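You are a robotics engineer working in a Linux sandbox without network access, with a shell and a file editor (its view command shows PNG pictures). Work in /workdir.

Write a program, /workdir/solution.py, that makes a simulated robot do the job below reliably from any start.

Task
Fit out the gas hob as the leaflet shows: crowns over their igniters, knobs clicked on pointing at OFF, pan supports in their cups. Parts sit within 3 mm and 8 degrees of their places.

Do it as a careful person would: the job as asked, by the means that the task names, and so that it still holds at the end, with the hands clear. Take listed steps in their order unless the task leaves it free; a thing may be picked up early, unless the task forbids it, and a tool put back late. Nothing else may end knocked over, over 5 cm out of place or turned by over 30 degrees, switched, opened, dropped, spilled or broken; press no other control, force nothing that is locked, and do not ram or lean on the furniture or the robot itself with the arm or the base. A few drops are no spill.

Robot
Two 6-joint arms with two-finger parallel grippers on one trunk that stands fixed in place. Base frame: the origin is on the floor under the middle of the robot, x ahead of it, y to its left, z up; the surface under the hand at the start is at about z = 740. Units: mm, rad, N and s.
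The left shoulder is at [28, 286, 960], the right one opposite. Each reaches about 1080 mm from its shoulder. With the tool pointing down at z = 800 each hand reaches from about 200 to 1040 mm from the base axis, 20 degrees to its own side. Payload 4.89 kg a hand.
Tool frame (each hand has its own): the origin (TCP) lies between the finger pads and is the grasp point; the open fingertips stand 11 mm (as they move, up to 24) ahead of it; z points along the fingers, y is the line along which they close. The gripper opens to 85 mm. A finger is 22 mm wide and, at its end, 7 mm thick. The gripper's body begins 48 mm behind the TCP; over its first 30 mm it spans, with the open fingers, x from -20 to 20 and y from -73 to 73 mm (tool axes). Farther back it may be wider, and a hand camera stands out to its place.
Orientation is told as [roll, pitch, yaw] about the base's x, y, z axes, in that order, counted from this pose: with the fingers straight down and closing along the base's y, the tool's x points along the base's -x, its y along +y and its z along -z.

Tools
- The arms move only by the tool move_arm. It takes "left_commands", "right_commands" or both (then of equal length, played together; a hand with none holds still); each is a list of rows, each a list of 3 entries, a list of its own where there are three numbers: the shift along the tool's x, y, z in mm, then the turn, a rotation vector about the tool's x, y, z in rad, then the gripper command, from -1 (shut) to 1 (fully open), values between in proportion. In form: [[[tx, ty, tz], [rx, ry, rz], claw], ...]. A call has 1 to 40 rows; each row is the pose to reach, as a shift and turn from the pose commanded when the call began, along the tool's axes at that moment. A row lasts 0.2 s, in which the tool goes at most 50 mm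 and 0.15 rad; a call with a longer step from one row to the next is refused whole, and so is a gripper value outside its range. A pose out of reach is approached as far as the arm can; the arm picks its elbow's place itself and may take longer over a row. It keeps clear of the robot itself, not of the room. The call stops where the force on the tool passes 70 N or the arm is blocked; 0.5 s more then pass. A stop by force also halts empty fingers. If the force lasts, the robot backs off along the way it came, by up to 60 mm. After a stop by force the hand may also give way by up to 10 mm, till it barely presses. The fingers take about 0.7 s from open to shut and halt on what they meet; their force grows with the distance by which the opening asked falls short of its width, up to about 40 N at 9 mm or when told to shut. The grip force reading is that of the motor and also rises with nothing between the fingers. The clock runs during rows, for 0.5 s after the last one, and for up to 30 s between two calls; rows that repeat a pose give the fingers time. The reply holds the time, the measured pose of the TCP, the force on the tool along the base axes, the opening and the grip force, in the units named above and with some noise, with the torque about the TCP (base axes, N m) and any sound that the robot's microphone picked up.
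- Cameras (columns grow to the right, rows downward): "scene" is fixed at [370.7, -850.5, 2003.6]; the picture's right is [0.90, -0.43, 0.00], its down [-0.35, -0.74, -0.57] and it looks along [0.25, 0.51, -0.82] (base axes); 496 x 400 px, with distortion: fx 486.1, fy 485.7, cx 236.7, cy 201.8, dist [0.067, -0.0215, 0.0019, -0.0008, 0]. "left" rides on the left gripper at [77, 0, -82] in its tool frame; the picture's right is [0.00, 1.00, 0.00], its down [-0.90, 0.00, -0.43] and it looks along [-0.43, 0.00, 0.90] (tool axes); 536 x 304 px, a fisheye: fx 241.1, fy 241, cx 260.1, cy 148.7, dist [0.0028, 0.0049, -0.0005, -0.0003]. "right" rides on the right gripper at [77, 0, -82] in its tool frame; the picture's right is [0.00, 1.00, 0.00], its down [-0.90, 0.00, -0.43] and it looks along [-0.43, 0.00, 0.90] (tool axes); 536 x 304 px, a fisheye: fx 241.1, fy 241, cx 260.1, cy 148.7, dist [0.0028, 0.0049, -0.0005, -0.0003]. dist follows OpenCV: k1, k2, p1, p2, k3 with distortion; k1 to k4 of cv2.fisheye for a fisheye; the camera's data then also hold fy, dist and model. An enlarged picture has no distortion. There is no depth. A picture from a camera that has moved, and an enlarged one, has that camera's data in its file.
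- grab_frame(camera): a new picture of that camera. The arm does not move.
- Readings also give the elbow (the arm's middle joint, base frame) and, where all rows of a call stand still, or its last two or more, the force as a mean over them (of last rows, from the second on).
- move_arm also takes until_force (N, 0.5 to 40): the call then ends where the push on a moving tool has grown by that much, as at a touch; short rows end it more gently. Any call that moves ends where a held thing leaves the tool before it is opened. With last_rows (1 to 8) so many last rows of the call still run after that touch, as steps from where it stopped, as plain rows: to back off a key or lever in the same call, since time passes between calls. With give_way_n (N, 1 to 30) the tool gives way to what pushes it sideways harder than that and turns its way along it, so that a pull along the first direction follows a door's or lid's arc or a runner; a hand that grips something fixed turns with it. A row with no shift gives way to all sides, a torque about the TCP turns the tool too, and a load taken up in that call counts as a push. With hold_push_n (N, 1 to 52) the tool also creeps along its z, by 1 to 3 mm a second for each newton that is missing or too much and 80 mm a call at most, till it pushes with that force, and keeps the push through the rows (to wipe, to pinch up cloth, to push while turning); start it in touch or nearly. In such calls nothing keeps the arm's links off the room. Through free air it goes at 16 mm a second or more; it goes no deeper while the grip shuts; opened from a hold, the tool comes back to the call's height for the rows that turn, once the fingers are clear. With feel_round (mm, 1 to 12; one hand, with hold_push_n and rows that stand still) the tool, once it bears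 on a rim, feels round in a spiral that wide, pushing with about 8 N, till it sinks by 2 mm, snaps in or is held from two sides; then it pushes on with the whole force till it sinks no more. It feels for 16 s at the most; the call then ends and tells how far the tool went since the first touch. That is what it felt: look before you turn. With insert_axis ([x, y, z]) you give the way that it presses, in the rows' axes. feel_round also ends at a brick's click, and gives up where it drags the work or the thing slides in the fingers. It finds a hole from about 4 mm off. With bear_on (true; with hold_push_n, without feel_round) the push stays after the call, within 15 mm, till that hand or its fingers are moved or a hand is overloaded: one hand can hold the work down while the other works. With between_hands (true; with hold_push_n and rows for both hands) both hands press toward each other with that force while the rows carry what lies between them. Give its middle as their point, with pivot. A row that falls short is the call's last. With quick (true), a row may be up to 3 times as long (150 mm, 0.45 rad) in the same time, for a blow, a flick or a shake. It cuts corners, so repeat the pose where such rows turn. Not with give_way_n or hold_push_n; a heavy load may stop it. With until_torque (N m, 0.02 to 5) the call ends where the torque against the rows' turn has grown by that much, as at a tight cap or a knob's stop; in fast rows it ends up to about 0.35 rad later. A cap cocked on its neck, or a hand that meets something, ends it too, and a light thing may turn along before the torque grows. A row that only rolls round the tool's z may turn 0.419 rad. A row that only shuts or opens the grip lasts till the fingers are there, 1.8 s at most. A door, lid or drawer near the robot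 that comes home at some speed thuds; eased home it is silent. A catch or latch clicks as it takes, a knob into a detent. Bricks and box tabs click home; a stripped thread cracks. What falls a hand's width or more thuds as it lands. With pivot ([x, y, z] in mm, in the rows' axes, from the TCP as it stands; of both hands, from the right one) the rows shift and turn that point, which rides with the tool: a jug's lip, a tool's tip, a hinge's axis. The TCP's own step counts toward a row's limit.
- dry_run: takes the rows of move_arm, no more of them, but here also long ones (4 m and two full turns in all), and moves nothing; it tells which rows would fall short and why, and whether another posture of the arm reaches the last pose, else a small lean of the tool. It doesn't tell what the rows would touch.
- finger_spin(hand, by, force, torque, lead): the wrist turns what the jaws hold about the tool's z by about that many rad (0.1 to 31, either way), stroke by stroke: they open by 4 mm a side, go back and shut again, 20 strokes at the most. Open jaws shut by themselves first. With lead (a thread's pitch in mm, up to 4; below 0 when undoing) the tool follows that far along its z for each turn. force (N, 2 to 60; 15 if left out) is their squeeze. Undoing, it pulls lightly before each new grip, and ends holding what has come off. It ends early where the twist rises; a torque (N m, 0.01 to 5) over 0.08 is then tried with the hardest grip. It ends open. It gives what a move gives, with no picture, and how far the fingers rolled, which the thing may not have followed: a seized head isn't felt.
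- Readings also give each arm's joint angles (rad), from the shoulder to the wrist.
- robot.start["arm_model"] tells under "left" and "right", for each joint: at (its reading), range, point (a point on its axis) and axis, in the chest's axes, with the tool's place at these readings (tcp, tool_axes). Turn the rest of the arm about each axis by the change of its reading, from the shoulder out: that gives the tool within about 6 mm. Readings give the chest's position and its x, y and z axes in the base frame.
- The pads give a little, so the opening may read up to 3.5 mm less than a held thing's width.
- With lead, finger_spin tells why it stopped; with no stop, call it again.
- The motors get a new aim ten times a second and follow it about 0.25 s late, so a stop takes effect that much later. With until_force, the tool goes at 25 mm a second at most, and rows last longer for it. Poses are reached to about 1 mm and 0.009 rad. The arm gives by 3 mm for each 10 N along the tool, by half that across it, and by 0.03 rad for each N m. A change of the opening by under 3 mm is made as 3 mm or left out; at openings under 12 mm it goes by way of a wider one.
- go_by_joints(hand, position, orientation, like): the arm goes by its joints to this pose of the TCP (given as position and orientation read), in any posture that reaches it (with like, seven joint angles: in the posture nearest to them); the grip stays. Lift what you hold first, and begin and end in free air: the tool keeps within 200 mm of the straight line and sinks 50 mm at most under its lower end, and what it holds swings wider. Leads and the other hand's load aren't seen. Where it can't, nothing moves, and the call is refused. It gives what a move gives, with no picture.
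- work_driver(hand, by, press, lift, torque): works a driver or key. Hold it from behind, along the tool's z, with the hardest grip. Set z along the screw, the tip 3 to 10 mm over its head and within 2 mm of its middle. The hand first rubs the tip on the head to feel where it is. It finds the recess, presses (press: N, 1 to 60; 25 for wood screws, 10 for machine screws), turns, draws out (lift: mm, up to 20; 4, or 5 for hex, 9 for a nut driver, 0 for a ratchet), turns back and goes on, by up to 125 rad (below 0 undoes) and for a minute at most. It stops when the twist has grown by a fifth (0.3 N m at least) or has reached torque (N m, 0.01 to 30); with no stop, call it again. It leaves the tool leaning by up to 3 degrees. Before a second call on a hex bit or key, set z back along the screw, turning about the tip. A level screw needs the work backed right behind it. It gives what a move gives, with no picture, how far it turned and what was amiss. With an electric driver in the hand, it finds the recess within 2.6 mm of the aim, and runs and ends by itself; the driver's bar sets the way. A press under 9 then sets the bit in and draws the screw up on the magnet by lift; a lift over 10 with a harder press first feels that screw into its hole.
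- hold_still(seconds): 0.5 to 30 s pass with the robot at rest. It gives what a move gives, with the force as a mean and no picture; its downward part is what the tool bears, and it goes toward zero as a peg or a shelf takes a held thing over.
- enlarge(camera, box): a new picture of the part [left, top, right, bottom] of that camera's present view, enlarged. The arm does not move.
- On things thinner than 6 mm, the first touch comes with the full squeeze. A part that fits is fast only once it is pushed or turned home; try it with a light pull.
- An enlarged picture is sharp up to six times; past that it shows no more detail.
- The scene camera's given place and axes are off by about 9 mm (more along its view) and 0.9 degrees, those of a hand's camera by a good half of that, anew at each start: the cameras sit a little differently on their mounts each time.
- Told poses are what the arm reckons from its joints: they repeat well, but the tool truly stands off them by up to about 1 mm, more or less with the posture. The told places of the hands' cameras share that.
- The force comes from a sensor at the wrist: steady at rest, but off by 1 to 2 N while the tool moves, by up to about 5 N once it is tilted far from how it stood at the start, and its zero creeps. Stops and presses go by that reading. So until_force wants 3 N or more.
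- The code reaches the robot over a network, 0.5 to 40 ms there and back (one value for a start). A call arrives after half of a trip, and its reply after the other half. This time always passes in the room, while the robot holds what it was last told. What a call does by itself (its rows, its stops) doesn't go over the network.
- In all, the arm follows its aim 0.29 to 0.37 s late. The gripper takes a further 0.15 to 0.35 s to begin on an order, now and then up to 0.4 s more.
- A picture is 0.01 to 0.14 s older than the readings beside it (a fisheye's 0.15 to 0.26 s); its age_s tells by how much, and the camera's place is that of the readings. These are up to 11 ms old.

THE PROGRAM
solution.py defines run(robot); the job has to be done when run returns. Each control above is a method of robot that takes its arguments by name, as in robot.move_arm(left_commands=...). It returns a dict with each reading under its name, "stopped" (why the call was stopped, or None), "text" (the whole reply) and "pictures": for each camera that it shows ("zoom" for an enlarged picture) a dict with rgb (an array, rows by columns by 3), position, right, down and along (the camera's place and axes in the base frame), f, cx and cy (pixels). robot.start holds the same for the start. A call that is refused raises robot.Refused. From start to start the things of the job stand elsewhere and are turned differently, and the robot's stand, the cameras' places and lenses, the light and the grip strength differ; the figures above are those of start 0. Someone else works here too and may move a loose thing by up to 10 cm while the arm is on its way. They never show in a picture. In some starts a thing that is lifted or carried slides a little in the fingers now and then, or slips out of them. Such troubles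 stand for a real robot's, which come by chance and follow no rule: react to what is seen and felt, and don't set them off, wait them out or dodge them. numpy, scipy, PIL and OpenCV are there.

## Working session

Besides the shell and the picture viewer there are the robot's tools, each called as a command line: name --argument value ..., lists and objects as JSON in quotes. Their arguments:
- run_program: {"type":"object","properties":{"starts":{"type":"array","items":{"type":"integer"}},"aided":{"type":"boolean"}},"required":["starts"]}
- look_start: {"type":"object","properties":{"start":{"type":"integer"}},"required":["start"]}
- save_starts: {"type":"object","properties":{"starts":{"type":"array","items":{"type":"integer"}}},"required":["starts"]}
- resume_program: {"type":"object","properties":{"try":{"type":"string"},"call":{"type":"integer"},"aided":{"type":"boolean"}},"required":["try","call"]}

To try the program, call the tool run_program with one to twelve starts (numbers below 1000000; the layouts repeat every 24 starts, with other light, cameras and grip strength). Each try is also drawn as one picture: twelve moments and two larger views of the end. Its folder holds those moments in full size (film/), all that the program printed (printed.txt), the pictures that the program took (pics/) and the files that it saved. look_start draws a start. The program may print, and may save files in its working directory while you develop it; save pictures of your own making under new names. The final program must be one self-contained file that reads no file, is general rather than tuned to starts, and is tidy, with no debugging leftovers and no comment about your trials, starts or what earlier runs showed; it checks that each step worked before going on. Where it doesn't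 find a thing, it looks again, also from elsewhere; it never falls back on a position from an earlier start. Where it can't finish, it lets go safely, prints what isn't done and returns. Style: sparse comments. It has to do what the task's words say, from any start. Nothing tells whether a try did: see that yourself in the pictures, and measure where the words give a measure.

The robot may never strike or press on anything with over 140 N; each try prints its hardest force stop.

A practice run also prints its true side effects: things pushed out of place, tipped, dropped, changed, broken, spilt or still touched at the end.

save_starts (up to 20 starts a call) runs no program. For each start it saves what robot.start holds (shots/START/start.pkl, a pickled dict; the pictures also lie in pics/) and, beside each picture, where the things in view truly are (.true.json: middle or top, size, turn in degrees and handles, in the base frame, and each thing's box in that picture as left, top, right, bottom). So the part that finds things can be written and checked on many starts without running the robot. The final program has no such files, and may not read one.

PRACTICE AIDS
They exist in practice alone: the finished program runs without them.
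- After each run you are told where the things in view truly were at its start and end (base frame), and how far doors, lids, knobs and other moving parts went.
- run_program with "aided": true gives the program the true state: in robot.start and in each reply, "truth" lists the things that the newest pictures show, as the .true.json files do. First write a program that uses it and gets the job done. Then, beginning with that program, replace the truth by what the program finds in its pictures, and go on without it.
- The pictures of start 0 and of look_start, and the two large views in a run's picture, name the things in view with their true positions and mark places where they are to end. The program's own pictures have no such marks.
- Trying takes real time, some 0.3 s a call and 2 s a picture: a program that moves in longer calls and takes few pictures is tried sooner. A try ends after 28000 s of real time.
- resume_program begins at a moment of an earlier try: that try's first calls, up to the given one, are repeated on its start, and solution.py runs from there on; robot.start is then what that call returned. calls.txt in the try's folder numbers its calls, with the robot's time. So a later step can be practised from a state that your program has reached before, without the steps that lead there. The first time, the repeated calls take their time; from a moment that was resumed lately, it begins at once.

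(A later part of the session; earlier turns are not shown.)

```bash
cd /workdir; cat dev/p5_job.py
```

```text
# ---------------------------------------------------------------- the job

class Job:
    SIDE_VIEWS = ((-140, 450, 0, -0.25), (80, 450, 0, -0.25), (220, 370, 0, -0.1), (320, 450, -2.9, 0.25))
    MORE_VIEWS = ((-200, 350, 1.2, 0), (-30, 330, -1.2, 0), (-30, 560, 1.2, 0), (180, 540, -2.9, 0.1), (130, 330, -2.9, 0.2),
                  (370, 350, -2.9, 0.4), (-120, 110, 0, -0.25), (110, 110, 0, -0.25))

    def __init__(self, robot):
        self.arms = [Arm(robot, side) for side in ("right", "left")]
        self.slots = leaflet_order()
        self.world = self.active = None
        self.last_seen = {}

    # ------------------------------------------------------------ moving

    def other(self, arm):
        return self.arms[arm is self.arms[0]]

    def go(self, arm, pose, opening=None):
        path = self.world.route(arm, pose, max(arm.opening, opening or 0))
        stop = arm.move(path, opening)
        if stop:
            raise Trouble(f"the arm was stopped on its way ({stop})")

    def park(self, arm):
        self.go(arm, arm.pose_of([-0.65, 0, 0, 0, 400, 90]), 85)

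    def travel(self, arm, pose, opening=None):
        if self.active is not arm:
            self.active = self.other(arm)
            self.park(self.active)
            self.active = arm
        self.go(arm, pose, opening)

    def look_at(self, target, distance, roll, lean, arms=None):
        """Brings the best placed arm's camera over a target and gives that arm, if any can do it."""
        options = []
        for arm in arms or self.arms:
            pose = arm.viewpoint(target, distance, roll, lean)
            if pose is not None and self.world.clearance(self.world.hand_points(arm, pose, 85)) > 15:
                heading, leaning = arm.posture(pose)[:2]
                options.append((leaning + 0.1 * abs(heading) + 0.1 * (arm is not self.active), arm, pose))
        if not options:
            return None
        _, arm, pose = min(options, key=lambda option: option[0])
        self.travel(arm, pose, 85)
        return arm

    # ------------------------------------------------------------ finding

    def find_hob(self):
        for heading in (None, 0.5, 0.1, -0.3):
            sightings = []
            for arm in self.arms:
                if heading is not None:
                    arm.move(arm.swing_to(arm.aim, arm.pose_of([heading * 0.7, -0.2, 0, 0, 480, 150])))
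                view = arm.picture()
                sightings += [spot_hob(view, PLATE_LEVEL + rise) for rise in ((0,) if heading is None else (0, -40, 40))]
            pose, marks = max(sightings, key=lambda sighting: sighting[1])
            if marks >= 6:
                self.world = World(pose)
                return
        raise Trouble("the hob was not found")

    def learn_camera(self, arm):
        for aside in (0, 25, -25):
            views = []
            for x, y, distance, roll, lean in ((-130, 0, 330, 0, -0.25), (-150, 0, 210, 0, 0.35), (-140, 0, 230, -1.4, 0),
                                               (-150, 0, 210, -2.9, 0.5), (-150, 0, 210, -2.9, -0.1), (-140, 0, 230, 1.4, 0.1),
                                               (80, -30 * arm.mirror[1, 1], 330, 0, -0.1)):
                if self.look_at(apply(self.world.hob, (x, y + aside, 0)), distance, roll, lean, [arm]):
                    views += [arm.enlarge((110, 10, 280, 180)), arm.enlarge((240, 10, 410, 180))]
            keep("cal", views, hob=self.world.hob)  #D
            hob, shares = calibrate(views, self.world.hob) if views else (None, [])
            log(arm.side, "lens", arm.lens * [1, 1, 1, 1e3, 1e3, 1e3, 1e3], hob[:3, 3], yaw_of(hob), np.array(shares))  #D
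            if sum(share > 0.7 for share in shares) >= 8:
                self.world.hob = arm.hob = hob
                return
            arm.lens[:] = 0
        raise Trouble(f"the {arm.side} camera could not be matched to the hob")

    def name_spots(self, arm, view, sought):
        """Takes a close look at the round things in a picture that aren't known yet, or may be the sought part."""
        world = self.world
        for on_hob in (False, True)[:1 + bool(self.last_seen)]:
            level = arm.hob[2, 3] + (0 if on_hob else TABLE)
            for x, y, score in round_spots(view, level + 10):
                steep = np.hypot(*(view.pose[:2, 3] - (x, y))) < 0.85 * (view.pose[2, 3] - level)
                fits = world.on_hob((x, y, level)) if on_hob else world.on_table((x, y, level))
                if score < (0.35 if sought else 0.44) or not steep or not fits:
                    continue
                known = world.things_at((x, y))
                if known and (not sought or any(thing.kind is sought for thing in known)):
                    continue
                height = level + 12 * any(thing.slot for thing in known)
                found = identify(arm.close_up((x, y, height + 10), 60), frame((x, y, height)), sought)
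                if found and (found[0] is sought or not known):
                    world.things = [thing for thing in world.things if thing.slot or thing not in known] + [Thing(*found)]

    def name_support(self, views, kind):
        world = self.world
        known = [(thing.kind.shape, thing.pose) for thing in world.things if thing.kind not in ROUND_KINDS]
        for level in (TABLE, 0, TABLE / 2) if kind in self.last_seen else (TABLE,):
            score, pose = find_support(views, kind, world.hob[2, 3] + level, known)
            if score > 0.4:
                if level in (TABLE, 0):
                    pose = settle(views, kind.shape, pose, (5, 5, 2, 0.02, 0.02, 0.04), (6, 3, 2, 1, 1))
                else:
                    pose = settle_aslant(views, kind.shape, pose)
                share = agreement(views, kind.shape, pose)
                log(kind.name, score, share, describe(pose))  #D
                if share > 0.62:
                    world.things.append(Thing(kind, pose))
                    return

    def look_over(self, target, roll, lean, sought=None):
        arm = self.look_at(target, 350, roll, lean)
        if not arm:
            return []
        view = arm.picture()
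        keep("survey", view)  #D
        self.name_spots(arm, view, sought)
        return [view]

    def survey(self):
        world, views, far = self.world, [], []
        for side in (1, -1):
            for x, y, roll, lean in self.SIDE_VIEWS:
                views += self.look_over(apply(world.hob, (x, side * y, TABLE)), roll, lean)
            far += views[-1:]
        for shape, seen, middle, extent in ((LEAFLET, far, (335, 0), (56, 168, 0.24)),
                                            (CARTON, far[:1], (385, 470), (64, 96, 0.32))):
            world.fixtures.append((shape, find_near(seen, shape, world.hob @ frame((*middle, TABLE)), extent)))
        for kind in (LONG, SQUARE):
            self.name_support(views, kind)

    def loose(self, kind):
        return [thing for thing in self.world.things if thing.kind is kind and not thing.slot]

    def lacking(self, kind):
        return sum(slot.kind is kind for slot in self.slots) - sum(thing.kind is kind for thing in self.world.things)

    def search(self, kind):
        """Looks from more and more places, the nearest to where one was last seen first, till no part of a kind lacks."""
        hob, views = self.world.hob, []
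        places = [(apply(hob, (x, side * y, TABLE)), roll, lean)
                  for side in (1, -1) for x, y, roll, lean in self.SIDE_VIEWS + self.MORE_VIEWS]
        if kind in self.last_seen:
            near = np.r_[self.last_seen[kind][:2], hob[2, 3] + TABLE]
            places.sort(key=lambda place: norm(place[0] - near))
            places[:0] = [(near, 0, -0.25), (near, -2.9, 0.2)]
        self.last_seen.setdefault(kind, hob[:3, 3])
        for place in places:
            views += self.look_over(*place, kind if kind in ROUND_KINDS else None)
            if kind not in ROUND_KINDS and len(views) > 1:
                self.name_support(views[-4:], kind)
            if self.lacking(kind) <= 0:
                return

    def lose(self, thing, place):
        self.world.things.remove(thing)
        self.last_seen[thing.kind] = place

    @staticmethod
    def look_close(arm, kind, pose):
        if kind in ROUND_KINDS:
            return [arm.close_up(apply(pose, (0, 0, 10)), kind.radius + 22)]
        return [arm.picture(), arm.close_up(arm.tool[:3, 3], 70)]

    def sight(self, arm, thing, free):
        """Measures a thing where it is thought to be; with free, also its height and tilt."""
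        kind, others = thing.kind, self.world.shapes(thing)
        views = self.look_close(arm, kind, thing.pose)
        spread = (4, 4, 2 if free else 0.7, 0.05 * free, 0.05 * free, 0.04 * bool(kind.turns))
        poses = [settle(views, kind.shape, thing.pose, spread, (reach, 2, 1, 0.5, 0.5), others) for reach in (2.5, 8)]
        share, pose = max(((agreement(views, kind.shape, pose, others), pose) for pose in poses), key=lambda fit: fit[0])
        keep("sight", views, kind, pose, others=others)  #D
        log("sight", kind.name, describe(inv(thing.pose) @ pose), share)  #D
        if share < 0.6 * kind.usual:
            self.lose(thing, thing.pose[:3, 3])
            raise Trouble(f"the {kind.name} is not where it should be")
        thing.pose = pose

    # ------------------------------------------------------------ handling

    def pick(self, arm, thing, grasp):
        self.travel(arm, raised(thing.pose @ grasp.pose, HOVER), grasp.opening)
        self.sight(arm, thing, abs(thing.pose[2, 2]) < 0.9995)
        target = thing.pose @ grasp.pose
        arm.move(arm.line_to(arm.aim, raised(target, HOVER)))
        if arm.lower(raised(target, 3), 6, 5):
            self.lose(thing, thing.pose[:3, 3])
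            raise Trouble(f"a finger met something beside the {thing.kind.name}")
        if grasp.floor < 3:
            above = grasp.floor + (fingertip(grasp.width) - fingertip(grasp.opening)) * -target[2, 2]
            arm.lower(raised(target, -above - 3), 3, 0.8)
            log("touch", (arm.tool - target)[:3, 3], "expected", -above)  #D
            target = raised(target, arm.tool[2, 3] - target[2, 3] + above)
        arm.move(arm.line_to(arm.aim, target, 3), free=False)
        if not arm.shut_on(thing, grasp.width):
            self.lose(thing, thing.pose[:3, 3])
            raise Trouble(f"the {thing.kind.name} is not between the fingers")
        self.rise(arm)

    @staticmethod
    def rise(arm):
        top = raised(arm.aim, HOVER)
        while arm.spare(top) < 0 and gap(top, arm.aim)[0] < 90:
            top = top @ frame((0, 0, -5))
        stop = arm.move(arm.line_to(arm.aim, top, 10))
        if stop == FELL_SHORT:
            stop = arm.move(arm.line_to(arm.aim, top, 10))
        if stop:
            raise Trouble(f"lifting was stopped ({stop})")

    def let_go(self, arm):
        arm.release()
        self.rise(arm)

    @staticmethod
    def make_sure_of_load(arm):
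        if not arm.holds():
            raise Trouble(f"the {arm.held.kind.name} has left the fingers")

    def look_at_load(self, arm):
        """Measures how the held part sits in the fingers; gives the pictures, and whether that is beyond doubt."""
        kind = arm.held.kind
        self.make_sure_of_load(arm)
        views = self.look_close(arm, kind, arm.tool @ arm.grip)
        grip, share = find_held(views, kind, arm.grip)
        keep("held", views, kind, views[0].tool @ grip)  #D
        log("held", describe(inv(arm.grip) @ grip), share, arm.opening)  #D
        slid = gap(grip, arm.grip)[0]
        if share > 0.45 * kind.usual:
            arm.grip = grip
        return views, share > 0.7 * kind.usual and slid < 6

    def line_up(self, arm, goal):
        """Brings the held part over a goal on the hob and gives the tool's pose that will put it there."""
        for _ in range(4):
            self.travel(arm, raised(arm.hob @ goal @ inv(arm.grip), HOVER))
            views, sure = self.look_at_load(arm)
            if sure:
                others = [(arm.held.kind.shape, views[0].tool @ arm.grip)] + self.world.shapes(arm.held)[1:]
                hob = settle(views, HOB, arm.hob, (0.8, 0.8, 0.3, 0, 0, 0), (2, 1, 0.5), others)
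                log("target", describe(inv(arm.hob) @ hob), agreement(views, HOB, hob, others))  #D
                return hob @ goal @ inv(arm.grip)
        raise Trouble(f"the {arm.held.kind.name} sits askew in the fingers")

    @staticmethod
    def fingers_below(arm, height):
        """How far the fingertips reach below a height of the held part."""
        corners = [(x, 0, fingertip(arm.opening)) for x in (-11, 11)]
        return max(0, height - apply(inv(arm.grip), corners)[:, 2].min())

    def insert(self, arm, slot, goal):
        for _ in range(4):
            target = self.line_up(arm, goal)
            blocked = self.fingers_below(arm, slot.ground)
            if blocked > 4.5 or self.world.hand_cost(arm, raised(target, blocked), round(arm.opening + 12), arm.held) == np.inf:
                raise Trouble(f"the {slot.kind.name} needs a new grip")
            arm.move(arm.line_to(arm.aim, raised(target, HOVER)))
            if not arm.lower(raised(target, slot.entry + 3), 5, 5):
                arm.trim(raised(target, slot.entry + 3))
                log("trim", (arm.tool - target)[:3, 3], arm.read("ft_force"))  #D
                home = self.click_on(arm, target) if slot.kind is KNOB else self.ease_in(arm, target, blocked)
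                if home and arm.holds():
                    return
            self.make_sure_of_load(arm)
            self.rise(arm)
        raise Trouble(f"the {slot.kind.name} does not go into its place")

    @staticmethod
    def ease_in(arm, target, blocked):
        """Lowers a part into its seat; if it stops short, gives way to the seat, and at last feels round for it."""
        for attempt in (lambda: arm.lower(raised(target, -4), 4, 1.2), lambda: arm.press(7, 8, give_way_n=2),
                        lambda: arm.press(14, 2, feel_round=3)):
            attempt()
            log("down", (arm.tool - target)[:3, 3], arm.read("ft_force"), blocked)  #D
            if arm.tool[2, 3] - target[2, 3] < 1.5 + (blocked + 1.5) * (blocked > 0):
                return True
        return False

    @staticmethod
    def click_on(arm, target):
        """Feels a knob onto its spindle and pushes it home till it snaps."""
        arm.lower(raised(target, -4), 4, 1.2)
        log("down", (arm.tool - target)[:3, 3], arm.read("ft_force"))  #D
        sounds = arm.heard()
        for _ in range(3):
            if "snap" not in sounds and arm.holds():
                on_top = arm.tool[2, 3] - target[2, 3] > 3
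                sounds = arm.press(52, 2, feel_round=4) if on_top else arm.press(52, 10, give_way_n=3)
                log("push", (arm.tool - target)[:3, 3], arm.read("ft_force"), sounds)  #D
        return "snap" in sounds and arm.tool[2, 3] - target[2, 3] < 3

    def set_down(self, arm, place):
        thing, target = arm.held, place @ inv(arm.grip)
        self.travel(arm, raised(target, HOVER))
        self.make_sure_of_load(arm)
        if not arm.lower(raised(target, 10), 5, 5):
            arm.lower(raised(target, -6), 4, 1.2)
        log("set down", (arm.tool - target)[:3, 3])  #D
        if arm.tool[2, 3] - target[2, 3] > 6:
            self.world.barred.append(place[:2, 3])
            self.rise(arm)
            raise Trouble(f"something lies under the {thing.kind.name}")
        thing.pose = place
        self.let_go(arm)

    def put_aside(self, arm, more_places=()):
        """Puts the held part down at the handiest free place; tells whether there was one."""
        places = self.world.spare_places(arm.held) + list(more_places)
        costs = [extra + self.world.hand_cost(arm, place @ inv(arm.grip), round(arm.opening + 12), arm.held)
                 for place, extra in places]
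        if min(costs, default=np.inf) < np.inf:
            self.set_down(arm, places[np.argmin(costs)][0])
        return not arm.held

    def hand_over(self, giver, grasps):
        """Passes the held part to the other hand and gives that arm."""
        thing, taker = giver.held, self.other(giver)
        self.look_at_load(giver)
        pose, grasp = self.world.meeting(giver, taker, grasps)
        log("hand over", giver.posture(pose), taker.posture(pose @ giver.grip @ grasp.pose))  #D
        self.go(giver, pose)
        self.look_at_load(giver)
        held = Thing(thing.kind, taker.hob @ inv(giver.hob) @ giver.tool @ giver.grip)
        target = held.pose @ grasp.pose
        self.go(taker, target @ frame((0, 0, -STAND_OFF)), grasp.opening)
        keep("taker", taker.close_up(held.pose[:3, 3], 60), thing.kind, held.pose)  #D
        taken = not taker.lower(target, 6, 4) and taker.shut_on(held, grasp.width)
        leaving = giver if taken else taker
        leaving.release()
        if taken:
            taker.held, self.active = thing, taker
        leaving.move(leaving.line_to(leaving.aim, leaving.aim @ frame((0, 0, -STAND_OFF)), 15))
        self.park(leaving)
        if not taken:
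            raise Trouble(f"the other hand did not get the {thing.kind.name}")
        taker.set_opening(0)
        self.look_at_load(taker)
        return taker

    def set_upright(self, thing):
        """Takes a toppled part by its underside, passes it to the other hand and puts it down the right way up."""
        options = [(grasp.cost + self.world.hand_cost(arm, thing.pose @ grasp.pose, grasp.opening, thing), arm, grasp)
                   for grasp in grasps_toppled(thing) for arm in self.arms]
        cost, arm, grasp = min(options, key=lambda option: option[0], default=(np.inf, None, None))
        if cost == np.inf:
            return False
        log("== upright", thing.kind.name, arm.side, describe(thing.pose), arm.posture(thing.pose @ grasp.pose)[1:4])  #D
        self.world.tried.append(thing.pose @ grasp.pose)
        self.pick(arm, thing, grasp)
        if not self.put_aside(self.hand_over(arm, grasps_of(thing.kind))):
            raise Trouble(f"there is no free place for the {thing.kind.name}")
        self.lose(thing, thing.pose[:3, 3])
        return True

    @staticmethod
    def is_seated(hob, slot, pose, play):
        errors = [inv(hob @ slot.pose @ turn) @ pose for turn in ways_round(slot.kind)]
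        error = min(errors, key=lambda e: abs(yaw_of(e)))
        turn = abs(yaw_of(error)) * bool(slot.kind.turns)
        log("seated?", describe(error))  #D
        straight = max(tilt_of(error), turn) < min(0.09, 3 / slot.kind.radius + 0.005)
        return straight and max(norm(error[:2, 3]), abs(error[2, 3])) < play

    def carry(self, thing, slot=None):
        """Fits an upright part into a slot, or else moves it to a free place; tells whether there is a way to."""
        world = self.world
        goals = [(world.hob @ slot.pose @ turn, 0) for turn in ways_round(slot.kind)] if slot else world.spare_places(thing)
        _, *way = world.best_way(self.arms, thing, goals, bool(slot))
        if not way:
            return False
        arm, grasp, goal = way
        log("==", slot.name if slot else "relay " + thing.kind.family, arm.side, bool(slot), thing.pose[:2, 3], arm.posture(thing.pose @ grasp.pose)[1:4], arm.posture(goal @ grasp.pose)[1:4], "t", arm.reply["time"])  #D
        world.tried += [pose @ grasp.pose for pose in (thing.pose, goal)[:1 + bool(slot)]]
        self.pick(arm, thing, grasp)
        goal = inv(world.hob) @ goal
        if slot:
            self.insert(arm, slot, goal)
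            thing.slot, thing.pose = slot, arm.hob @ goal
            self.let_go(arm)
            self.check(arm, thing, 2.4)
        else:
            self.set_down(arm, arm.hob @ goal)
        return True

    def fit_once(self, slot):
        """Takes one step towards filling a slot: fits a part, moves it for a new grip, rights it or makes room round it."""
        world = self.world
        if self.lacking(slot.kind) > 0:
            self.search(slot.kind)
        things = sorted(self.loose(slot.kind), key=lambda thing: (not world.on_hob(thing.pose[:3, 3]), thing.pose[0, 3]))
        if not things:
            raise Missing(f"no {slot.kind.name} was found")
        if any(self.set_upright(thing) if thing.toppled else self.carry(thing, slot) or self.carry(thing) for thing in things):
            return
        if any(self.carry(other) for thing in things for other in world.neighbours(thing)):
            return
        for thing in things:
            self.lose(thing, thing.pose[:3, 3])
        raise Trouble(f"the {slot.kind.name} can't be gripped where it lies")

    def check(self, arm, thing, play):
        """Looks whether a fitted part sits right; if not, it counts as loose again."""
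        slot, fitted, thing.slot = thing.slot, thing.pose, None
        self.sight(arm, thing, True)
        if not self.is_seated(arm.hob, slot, thing.pose, play):
            raise Trouble(f"the {slot.kind.name} does not sit right")
        thing.slot, thing.pose = slot, fitted

    def inspect(self, slots):
        """Looks again at the fitted parts that are still in sight."""
        for slot in slots:
            thing = self.filled(slot)
            if thing and not (slot.kind.family in ("crown", "bezel") and self.covered(slot)):
                with suppress(Trouble):
                    arm = self.look_at(apply(thing.pose, (0, 0, 15)), 190 + 0.6 * slot.kind.radius, 0, 0)
                    log("inspect", slot.name, arm and arm.side)  #D
                    if arm:
                        self.check(arm, thing, 3.0)

    def recover(self):
        """Ends with empty hands in free air, putting down whatever is still held."""
        arm = self.active
        thing = arm.held
        with suppress(Trouble):
            self.park(self.other(arm))
        for _ in range(3):
            with suppress(Trouble):
                if arm.held and arm.holds():
                    self.put_aside(arm, [(thing.pose, 3)] if thing.toppled or tilt_of(thing.pose) < 0.03 else [])
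        if arm.held:
            if arm.holds():
                arm.lower(raised(arm.aim, -350), 4, 3)
            self.lose(thing, arm.tool[:3, 3])
        with suppress(Trouble):
            self.let_go(arm)

    def filled(self, slot):
        return next((thing for thing in self.world.things if thing.slot is slot), None)

    def covered(self, slot):
        return any(slot in other.after for other in self.slots if self.filled(other))

    def fill(self, slot):
        self.world.tried.clear()
        for _ in range(10):
            if self.filled(slot) or self.covered(slot) or not all(map(self.filled, slot.after)):
                return
            try:
                self.fit_once(slot)
            except Trouble as trouble:
                log("TROUBLE", trouble, "t", self.active.reply["time"], self.active.tool[:3, 3], self.active.opening, self.active.heard())  #D
                self.recover()
                if isinstance(trouble, Missing):
                    return

    def disturb(self): pass  #D
    def work(self):
        self.find_hob()
        for arm in self.arms:
            self.learn_camera(arm)
        self.survey()
        self.disturb()  #D
        before_supports = [slot for slot in self.slots if slot.kind in ROUND_KINDS]
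        caps = [slot for slot in self.slots if slot.kind.family == "cap"]
        for stage, watched in ((before_supports, caps), (self.slots, self.slots)):
            for _ in range(2):
                for slot in stage:
                    self.fill(slot)
                self.inspect(watched)
                if all(map(self.filled, stage)):
                    break

    def run(self):
        try:
            self.work()
        except Exception as trouble:
            import traceback; log("CRASH", traceback.format_exc())  #D
            print(f"Stopped: {trouble}.")
            if self.active:
                self.recover()
        for arm in self.arms if self.world else ():
            with suppress(Trouble):
                self.park(arm)
        undone = [slot.name for slot in self.slots if not (self.world and self.filled(slot))]
        print(f"Not fitted: {', '.join(undone)}." if undone else "The hob is fitted out.")


def run(robot):
    Job(robot).run()
```

```bash
cd /workdir; cat dev/p4_plan.py
```

```text
# ---------------------------------------------------------------- planning

class Thing:
    def __init__(self, kind, pose):
        self.kind, self.pose, self.slot = kind, pose, None

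    @property
    def middle(self):
        return apply(self.pose, (0, 0, self.kind.waist))

    @property
    def toppled(self):
        return tilt_of(self.pose) > 1


class Slot:
    """A place on the hob. Its part engages from entry mm above it; fingertips find ground at that height of the part."""

    def __init__(self, name, kind, place, entry, ground, after=()):
        self.name, self.kind, self.pose = name, kind, frame(place)
        self.entry, self.ground, self.after = entry, ground, after


def leaflet_order():
    knobs = dict(zip(("left", "middle", "right"), SPINDLES))
    crowns = [Slot(f"{size} crown", CROWNS[size], (x, y, 1), 15, 7) for size, (x, y, _) in BURNERS.items()]
    caps = [Slot(f"{size} cap", CAPS[size], (x, y, 13), 8, -5, [crown])
            for crown, (size, (x, y, _)) in zip(crowns, BURNERS.items())]
    bezels = [Slot(f"{side} bezel", BEZEL, (x, y, 0), 12, 0) for side, (x, y) in knobs.items()]
    knobs = [Slot(f"{side} knob", KNOB, (x, y, 12), 13, -4, [bezel]) for bezel, (side, (x, y)) in zip(bezels, knobs.items())]
    supports = [Slot(LONG.name, LONG, (*SUPPORTS["long"][:2], 0), 6, 0, caps[1:]),
                Slot(SQUARE.name, SQUARE, (*SUPPORTS["square"][:2], 0), 6, 27, caps[:1])]
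    return crowns + caps + bezels + knobs + supports


class Grasp:
    """The tool's pose in a part's frame, with the pads' lowest corner at the floor height over the spot."""

    def __init__(self, spot, floor, yaw, tilt, width, cost=0.0, fits=True):
        inset = np.clip(11 - 10 * abs(tilt), 4, 11)
        self.pose = (frame((*spot, floor + inset * abs(np.sin(tilt))), (0, 0, yaw)) @ frame(turn=(0, tilt, 0)) @ DOWN
                     @ frame((np.sign(tilt) * (11 - inset), 0, -fingertip(width))))
        self.floor, self.width, self.fits = floor, width, fits
        self.opening = min(85, round(width + 11))
        self.cost = cost + 3 * tilt ** 2 + (3 * -tilt if tilt < 0 else tilt)

    def clears(self, points, room):
        return gripper_shape(self.opening).distance(apply(inv(self.pose), points)) > room


@lru_cache(maxsize=None)
def grasps_of(kind):
    """Ways to hold a part; those that don't fit serve only to bring it nearer."""
    width = 2 * kind.radius
    if kind.family == "crown":
        return [Grasp((0, 0), 9.5 if abs(np.sin(yaw)) < 0.75 else 13.5, yaw, tilt, width - 0.5,
                      abs(yaw) + 2 * (abs(np.sin(yaw)) > 0.75), abs(yaw) < 0.7) for yaw in YAWS for tilt in TILTS]
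    if kind.family in ("cap", "bezel"):
        return [Grasp((0, 0), 3.5 if kind.family == "cap" else 1.2, yaw, tilt, width) for yaw in YAWS for tilt in TILTS]
    if kind is KNOB:
        return ([Grasp((0, 0), 13, yaw, tilt, 12, 0, tilt == 0) for yaw in (0, np.pi) for tilt in TILTS]
                + [Grasp((0, 0), 1.5, yaw, tilt, width, 1, False) for yaw in YAWS for tilt in TILTS])
    bars = [(37.5, k * np.pi / 2, 6, 33) for k in range(4)]
    if kind is LONG:
        bars = [(19, k * np.pi / 2, (6, 7.6)[k % 2], (32, 27)[k % 2]) for k in range(4)]
    return [Grasp((out * np.cos(way), out * np.sin(way)), floor, way + turn, tilt, width)
            for out, way, width, floor in bars for turn in (0, np.pi) for tilt in TILTS[:3]]


def grasps_toppled(thing):
    """Ways to hold a toppled part across its waist, the nearer to its underside the better."""
    kind, pose, grasps = thing.kind, thing.pose, []
    middle, ground = thing.middle, apply(pose, kind.shape.skin)[:, 2].min()
    base = inv(pose) @ frame((*middle[:2], ground), (0, 0, np.arctan2(pose[1, 2], pose[0, 2])))
    for yaw in YAWS:
        for tilt in TILTS:
            grasp = Grasp((0, 0), max(1.2, middle[2] - ground - 5), yaw, tilt, 2 * kind.radius)
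            grasp.pose = base @ grasp.pose
            if abs(grasp.pose[2, 1]) < 0.1 and grasp.pose[2, 2] > 0.5 and grasp.clears(kind.shape.skin, 1.5):
                grasps.append(grasp)
    return grasps


def ways_round(kind):
    count = kind.turns or 36
    return [spin(2 * np.pi * k / count) for k in range(count)]


class World:
    """What is known to stand on the table, and the ways between it."""

    def __init__(self, hob):
        self.hob, self.things, self.fixtures = hob, [], []
        self.tried, self.barred = [], []

    def shapes(self, skip=None):
        return [(HOB, self.hob)] + [(thing.kind.shape, thing.pose) for thing in self.things if thing is not skip]

    def things_at(self, spot):
        return [thing for thing in self.things
                if thing.kind in ROUND_KINDS and norm(thing.middle[:2] - spot) < thing.kind.radius + 12]

    def on_hob(self, place, margin=0):
        (low, high), local = HOB_BODY.bounds, apply(inv(self.hob), place)
        return bool(((low - margin < local) & (local < high + margin))[:2].all())

    def on_table(self, place):
        x, y, _ = apply(inv(self.hob), place)
        return x > -280 and abs(y) < 670 and not self.on_hob(place, 10)

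    def clearance(self, points, skip=None, most=20.0, with_hob=True):
        low, high = points.min(0), points.max(0)
        for shape, pose in self.shapes(skip) + self.fixtures + [(SIDE_WALL, self.hob)] + [(HOB_BODY, self.hob)] * with_hob:
            a, b = shape.bounds
            middle, half = apply(pose, (a + b) / 2), np.abs(pose[:3, :3]) @ (b - a) / 2 + most
            if (middle - half < high).all() and (middle + half > low).all():
                near = points[(np.abs(points - middle) < half).all(1)]
                if len(near):
                    most = min(most, shape.distance(apply(inv(pose), near)))
        return most

    @staticmethod
    def hand_points(arm, pose, opening):
        return np.vstack([apply(pose, gripper_shape(opening).skin), apply(pose, CAMERA_BODY.skin), arm.wrist_points(pose)])

    def hand_cost(self, arm, pose, opening, thing):
        """What speaks against having the hand round a thing at this pose; infinite where it can't be done."""
        spare = min(arm.spare(pose), arm.spare(raised(pose, HOVER)))
        if spare < 4:
            return np.inf
        on_hob = self.on_hob(apply(pose, (0, 0, 20)))
        points = self.hand_points(arm, pose, opening)
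        ground = self.hob[2, 3] + (0 if on_hob else TABLE)
        room = self.clearance(points, thing, 12, not on_hob)
        behind = (points - pose[:3, 3]) @ pose[:3, 2] < -20
        if room < 1.5 or points[behind, 2].min() < ground + 8 or not arm.is_easy(pose):
            return np.inf
        swing, roll = np.abs(arm.posture(pose)[2:4])
        tries = sum(np.less(gap(pose, earlier), (15, 0.3)).all() for earlier in self.tried)
        return 12 / room + 12 / spare + 0.1 * roll + 0.3 * swing + 3 * max(0, roll - 2.8) + tries

    def best_way(self, arms, thing, goals, for_fitting):
        """The cheapest arm, grasp and goal pose with which a thing can be both taken and put down."""
        best, known = (np.inf,), {}
        for grasp in sorted(grasps_of(thing.kind), key=lambda g: g.cost):
            if for_fitting and not grasp.fits:
                continue
            for arm in arms:
                if grasp.cost + 2 > best[0]:
                    return best
                cost = grasp.cost + self.hand_cost(arm, thing.pose @ grasp.pose, grasp.opening, thing)
                for goal, extra in goals if cost + 1 < best[0] else ():
                    key = arm.side, *np.round(goal @ grasp.pose + 1e-4, 2).ravel()
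                    if key not in known:
                        known[key] = self.hand_cost(arm, goal @ grasp.pose, grasp.opening, thing)
                    turn = abs(arm.posture(goal @ grasp.pose)[3] - arm.posture(thing.pose @ grasp.pose)[3])
                    if cost + known[key] + extra + 0.05 * turn < best[0]:
                        best = cost + known[key] + extra + 0.05 * turn, arm, grasp, goal
        return best

    def spare_places(self, thing):
        """Free poses on the bare plate or beside the hob, where a thing can be put down for a new grip."""
        spots = [(-75, y, 0) for y in (-110, -160, -60)] if thing.kind in ROUND_KINDS else []
        spots += [(x, side * y, TABLE) for x in (-130, -30, 70) for y in (350, 450) for side in (-1, 1)]
        places = []
        for spot in spots:
            for yaw in np.arange(-6, 6) * np.pi / 6:
                pose = self.hob @ frame(spot, (0, 0, yaw))
                barred = any(norm(pose[:2, 3] - place) < 60 for place in self.barred)
                if not barred and self.clearance(apply(pose, thing.kind.shape.skin), thing, 16, spot[2] < 0) > 15:
                    places.append((pose, 0.1 * abs(yaw) + 4 * (spot[2] < 0)))
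        return places

    def neighbours(self, thing):
        points = apply(thing.pose, thing.kind.shape.skin)
        return [other for other in self.things if other is not thing and not other.slot and not other.toppled
                and other.kind.shape.distance(apply(inv(other.pose), points)) < 35]

    def meeting(self, giver, taker, grasps):
        """The giver's pose and the taker's grasp with which a part passes most easily from hand to hand."""
        def strain(arm, pose):
            behind = pose @ frame((0, 0, -STAND_OFF))
            own_side = apply(arm.mirror @ pose, (0, 0, -arm.TOOL))[1] < -90
            if not own_side or not all(arm.spare(p) > 20 and arm.is_easy(p, 0.95) for p in (pose, behind)):
                return np.inf
            return np.square(arm.posture(pose)[1:4]) @ (0.3, 2, 0.1)

        hand = apply(inv(giver.grip), np.vstack([gripper_shape(round(giver.opening + 6)).skin, CAMERA_BODY.skin]))
        grasps = [grasp for grasp in grasps if grasp.cost < 6 and grasp.width > 12 and grasp.clears(hand, 4)
                  and CAMERA_BODY.distance(apply(inv(grasp.pose), hand)) > 8]
        best = np.inf, None, None
        for wrist in product(np.arange(-1.5, 1.9, 0.3), np.arange(0, 1, 0.3), np.arange(-2.8, 2.9, 0.4)):
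            pose = giver.pose_at((560, 0, self.hob[2, 3] + 270), wrist)
            cost = strain(giver, pose)
            for grasp in grasps if cost < best[0] else ():
                total = cost + 0.3 * grasp.cost + strain(taker, pose @ giver.grip @ grasp.pose)
                if total < best[0]:
                    best = total, pose, grasp
        log("meeting", len(grasps), best[0])  #D
        if best[0] == np.inf:
            raise Trouble("the hands can't meet")
        return best[1:]

    def route(self, arm, end, opening):
        """The lowest way to a pose that keeps the hand and its load clear."""
        def room(pose):
            points = self.hand_points(arm, pose, round(opening))
            if arm.held:
                points = np.vstack([points, apply(pose @ arm.grip, arm.held.kind.shape.skin)])
            return self.clearance(points, arm.held, 25) if arm.spare(pose) > -3 else -1

        start, best = arm.aim, (-np.inf, None)
        wanted = min(room(start), room(end)) - 1
        for rise, back in ((0, 0), (25, 0), (50, 0), (25, 70), (80, 0), (50, 140), (120, 70), (180, 140), (260, 200)):
            level = max(start[2, 3], end[2, 3]) + rise - arm.base[2]
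            stops = [start]
            for pose in (start, end):
                posture = arm.posture(pose)
                posture[4:] = posture[4] - back * (posture[4] > 600), level
                while arm.spare(arm.pose_of(posture)) < 2 and posture[4] > 500:
                    posture[4] -= 10
                stops.append(arm.pose_of(posture))
            stops.append(end)
            path = [pose for a, b in zip(stops, stops[1:]) if max(gap(a, b)) > 1e-3 for pose in arm.swing_to(a, b)]
            least = min(map(room, path), default=np.inf)
            if least > best[0]:
                best = least, path
            if least >= wanted:
                break
        if best[0] < min(3, wanted):
            raise Trouble("there is no clear way")
        return best[1] + [end]
```

```bash
cd /workdir; cat dev/p3_arm.py; cat dev/p9_debug.py; cat dev/build.sh
```

```text
# ---------------------------------------------------------------- arms

class Trouble(Exception):
    """A step did not work out."""


class Missing(Trouble):
    """A part is nowhere to be seen."""


class Arm:
    UPPER, FORE, SIDE, WRIST, TOOL = 425.0, 392.0, 134.0, 100.0, 242.0

    def __init__(self, robot, side):
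        self.robot, self.side, self.reply = robot, side, robot.start
        self.mirror = np.diag([1.0, -1.0 if side == "left" else 1.0, 1.0, 1.0])
        self.base = np.add(robot.start["arm_model"][side]["point"][0], robot.start["chest position"])
        self.aim, self.claw = self.tool, 1.0
        self.lens, self.fisheye = np.zeros(7), robot.grab_frame(camera=side)["pictures"][side]
        self.hob = self.held = self.grip = None
        self.holding = 0.0

    def read(self, name):
        return np.array(self.reply[f"{self.side}_{name}"], float)

    @property
    def tool(self):
        turn = Rotation.from_euler("xyz", self.read("orientation")).as_rotvec()
        return frame(self.read("position"), turn) @ DOWN

    @property
    def opening(self):
        return float(self.read("width"))

    def holds(self):
        return self.opening > max(0.5 * self.holding, self.holding - 10)

    def heard(self):
        return self.reply["text"].partition("heard:")[2].split("\n")[0]

    def posture(self, pose):
        """Heading, lean, swing and roll of the wrist, and the TCP's distance and height (left arm mirrored)."""
        local = self.mirror @ frame(-self.base) @ pose @ self.mirror
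        x, z, at = local[:3, 0], local[:3, 2], local[:3, 3]
        wrist = at - self.TOOL * z
        heading = np.arctan2(wrist[1], wrist[0]) - np.arcsin(min(1, self.SIDE / np.hypot(*wrist[:2])))
        out, across = spin(heading)[:3, 0], spin(heading)[:3, 1]
        lean, swing = np.arctan2(z @ out, -z[2]), np.arcsin(z @ across)
        back = -np.cos(lean) * out - (0, 0, np.sin(lean))
        return np.array([heading, lean, swing, np.arctan2(x @ np.cross(z, back), x @ back), at @ out, at[2]])

    def pose_of(self, posture):
        heading, lean, swing, roll, out, height = posture
        local = frame(turn=(0, -lean, 0)) @ frame(turn=(swing, 0, 0)) @ DOWN @ spin(roll)
        local[:3, 3] = out, self.SIDE + self.TOOL * np.sin(swing), height
        return frame(self.base) @ self.mirror @ spin(heading) @ local @ self.mirror

    def pose_at(self, target, wrist, point=(0, 0, 0)):
        """The pose with this lean, swing and roll that puts a point of the tool's frame on the target."""
        local = self.mirror @ frame(-self.base)
        x, y, z = apply(local, target)
        ahead, aside, up = apply(local @ self.pose_of([0, *wrist, 0, 0]), point)
        reach = np.sqrt(max(x * x + y * y - aside ** 2, 0))
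        return self.pose_of([np.arctan2(y, x) - np.arctan2(aside, reach), *wrist, reach - ahead, z - up])

    def is_easy(self, pose, widest=0.7):
        """Tells whether the wrist stays away from the shoulder and from the swing at which its axes line up."""
        _, lean, swing, _, out, _ = self.posture(pose)
        return abs(swing) < widest and out - self.TOOL * np.sin(lean) > 180

    def spare(self, pose):
        """The reach left over at a pose, negative where the arm can't take it."""
        _, lean, swing, roll, out, height = self.posture(pose)
        length = self.TOOL * np.cos(swing)
        ahead = out - length * np.sin(lean) - self.WRIST * np.cos(lean)
        up = height + length * np.cos(lean) - self.WRIST * np.sin(lean)
        stretch = np.hypot(ahead, up)
        bend = np.arccos(np.clip((stretch ** 2 + self.FORE ** 2 - self.UPPER ** 2) / (2 * stretch * self.FORE), -1, 1))
        if abs(roll) > 3.0 or stretch < 200 or np.arctan2(ahead, up) + bend + lean > 4.6:
            return -10.0
        return self.UPPER + self.FORE - 3 - stretch

    def wrist_points(self, pose):
        """The lowest points of the wrist's housings and of the forearm's end."""
        heading, lean, swing, _, out, height = self.posture(pose)
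        centre = np.array([out, 0, height]) - self.TOOL * np.cos(swing) * np.array([np.sin(lean), 0, -np.cos(lean)])
        joint = centre - self.WRIST * np.array([np.cos(lean), 0, np.sin(lean)])
        middles = [centre + (0, self.SIDE, 0)] + [joint + (0, y, 0) for y in (self.SIDE + 20, 70, -20)] + [joint - (90, 0, 0)]
        around = [(0, 0, -45)] + [(40 * np.cos(a), 40 * np.sin(a), -25) for a in np.arange(6) * np.pi / 3]
        points = (np.array(middles)[:, None] + np.array(around)).reshape(-1, 3)
        return apply(frame(self.base) @ self.mirror @ spin(heading), points)

    def swing_to(self, start, end, step=45.0):
        """Poses along a smooth way round the shoulder that keeps the wrist within its range."""
        a, b = self.posture(start), self.posture(end)
        change = np.abs(b - a)
        length = change[0] * max(a[4], b[4]) + np.hypot(change[4], change[5]) + self.TOOL * change[2]
        count = int(max(length / step, change[:4].sum() * 45 / (0.135 * step)) * 1.25) + 2
        shares = np.interp(np.arange(1, count + 1) / count, (0, 0.2, 0.8, 1), (0, 0.125, 0.875, 1))
        return [self.pose_of(a + share * (b - a)) for share in shares[:-1]] + [end]

    @staticmethod
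    def line_to(start, end, step=40.0):
        distance, angle = gap(start, end)
        count = int(max(distance / step, angle / 0.12)) + 1
        return [blend(start, end, k / count) for k in range(1, count + 1)]

    def move(self, poses, opening=None, free=True, **options):
        """Runs through the poses; gives the reason if it was stopped. Free moves also track the arm's lasting offset."""
        if opening is not None:
            self.claw = float(np.clip(opening / 42.5 - 1, -1, 1))
        poses = list(poses)
        while poses:
            steps = [inv(self.aim) @ pose for pose in poses[:40]]
            count = next((k for k, step in enumerate(steps) if norm(turn_of(step)) > 2.8), len(steps))
            rows = [[step[:3, 3].tolist(), turn_of(step).tolist(), self.claw] for step in steps[:count]]
            try:
                self.reply = self.robot.move_arm(**{f"{self.side}_commands": rows}, **options)
            except self.robot.Refused as refusal:
                raise Trouble(f"a move was refused ({refusal})") from refusal
            self.aim, poses = poses[count - 1], poses[count:]
            distance, angle = gap(self.aim, self.tool)
            if self.reply["stopped"]:
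                self.aim = self.tool
                return self.reply["stopped"]
            if free and (distance > 10 or angle > 0.05):
                log("SHORT", distance, angle, self.posture(self.aim), self.posture(self.tool), self.read("joint angles"))  #D
                self.aim = self.tool
                return FELL_SHORT
            if free:
                self.aim = blend(self.aim, self.tool, 0.8 if distance > 1.5 or angle > 0.01 else 0.2)
        return None

    def set_opening(self, opening):
        self.move([self.aim] * 2, opening, free=False)

    def picture(self):
        return View(self.robot.grab_frame(camera=self.side)["pictures"][self.side], self.lens, self.opening)

    def enlarge(self, box):
        reply = self.robot.enlarge(camera=self.side, box=[int(round(edge)) for edge in box])
        return View(reply["pictures"]["zoom"], self.lens, self.opening)

    def close_up(self, points, margin):
        """An enlarged picture that holds the points with a margin in mm, as far as the camera sees them."""
        local = apply(inv(self.tool @ CAMERA @ frame(self.lens[:3], self.lens[3:6])), np.atleast_2d(points))
        pixels = project(self.fisheye, local)
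        size = np.array(self.fisheye["rgb"].shape[1::-1])
        half = np.clip(np.ptp(pixels, axis=0).max() / 2 + margin * self.fisheye["f"] / norm(local, axis=1).min(), 30, 135)
        middle = np.clip((pixels.min(0) + pixels.max(0)) / 2, half, size - half)
        return self.enlarge(np.r_[middle - half, middle + half])

    def viewpoint(self, target, distance, roll, lean):
        """The pose, leaning as asked or further out, that puts the target in the clear part of the picture."""
        sight = CAMERA[:3, 3] + distance * np.array([-0.26, 0, 0.966])
        poses = (self.pose_at(target, (outward, 0, roll), sight) for outward in np.arange(lean, 1.0, 0.05))
        return next((pose for pose in poses if self.spare(pose) > 8 and self.is_easy(pose)), None)

    def trim(self, pose):
        """Takes out what the joints' friction has left of the way to a pose."""
        for _ in range(4):
            distance, angle = gap(self.tool, pose)
            if distance < 0.4 and angle < 0.006:
                break
            self.aim = self.tool
            self.move(self.line_to(self.aim, pose), free=False)
        self.aim = self.tool

    def lower(self, pose, force, step):
        """Goes straight to a pose in short steps; tells whether it met something."""
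        return self.move(self.line_to(self.aim, pose, step), free=False, until_force=force) is not None

    def press(self, force, rows, **options):
        """Pushes straight down with a force and eases off again; gives the sounds that it made."""
        down = (-self.aim[2, :3]).tolist()
        stop = self.move([self.aim] * rows, free=False, hold_push_n=force, insert_axis=down, **options)
        sounds = self.heard()
        log("press", force, options, self.read("ft_force"), sounds, stop and stop[-70:])  #D
        if not stop or self.read("ft_force")[2] > 8:
            self.move([self.aim] * 6, free=False, hold_push_n=2, insert_axis=down, give_way_n=2)
        self.aim = self.tool
        return sounds

    def shut_on(self, thing, width):
        """Shuts the fingers; if they stop at the width, the thing counts as held."""
        self.set_opening(0)
        log("shut", self.opening, width, self.read("grasp_force"), self.read("ft_force"))  #D
        if -4.5 < self.opening - width < 2.5:
            self.held, self.grip, self.holding = thing, inv(self.tool) @ thing.pose, self.opening
        return bool(self.held)

    def release(self):
        self.held = None
        self.set_opening(min(85, self.opening + 12))


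import pickle, time as _time  #D
_count = [0]  #D
np.set_printoptions(suppress=True, precision=2, linewidth=200)  #D
def log(*items):  #D
    with open("log.txt", "a") as f:  #D
        print(*[round(float(i), 3) if isinstance(i, (float, np.floating)) else i for i in items], file=f)  #D
def describe(p):  #D
    return "[%.2f %.2f %.2f | %.1f %.1f %.1f]" % (*p[:3, 3], *np.degrees(turn_of(p)))  #D
def _name(shape):  #D
    return next((k.name for k in ROUND_KINDS + [LONG, SQUARE] if k.shape is shape), "hob")  #D
def keep(tag, views, kind=None, pose=None, others=(), **more):  #D
    views = views if isinstance(views, list) else [views]  #D
    _count[0] += 1  #D
    log("   #%03d" % _count[0], tag)  #D
    pickle.dump(dict(tag=tag, views=[(v.picture, v.lens.copy(), v.opening) for v in views], kind=kind and kind.name, pose=pose,  #D
                     others=[(_name(s), p) for s, p in others], **more), open("k%03d_%s.pkl" % (_count[0], tag), "wb"))  #D
#!/bin/bash
cd /workdir
if [ "$1" = final ]; then cat dev/p[1-8]_*.py | grep -v '#D$' > solution.py; else cat dev/p[1-9]_*.py > solution.py; fi
python3 -m py_compile solution.py && wc -l solution.py
```

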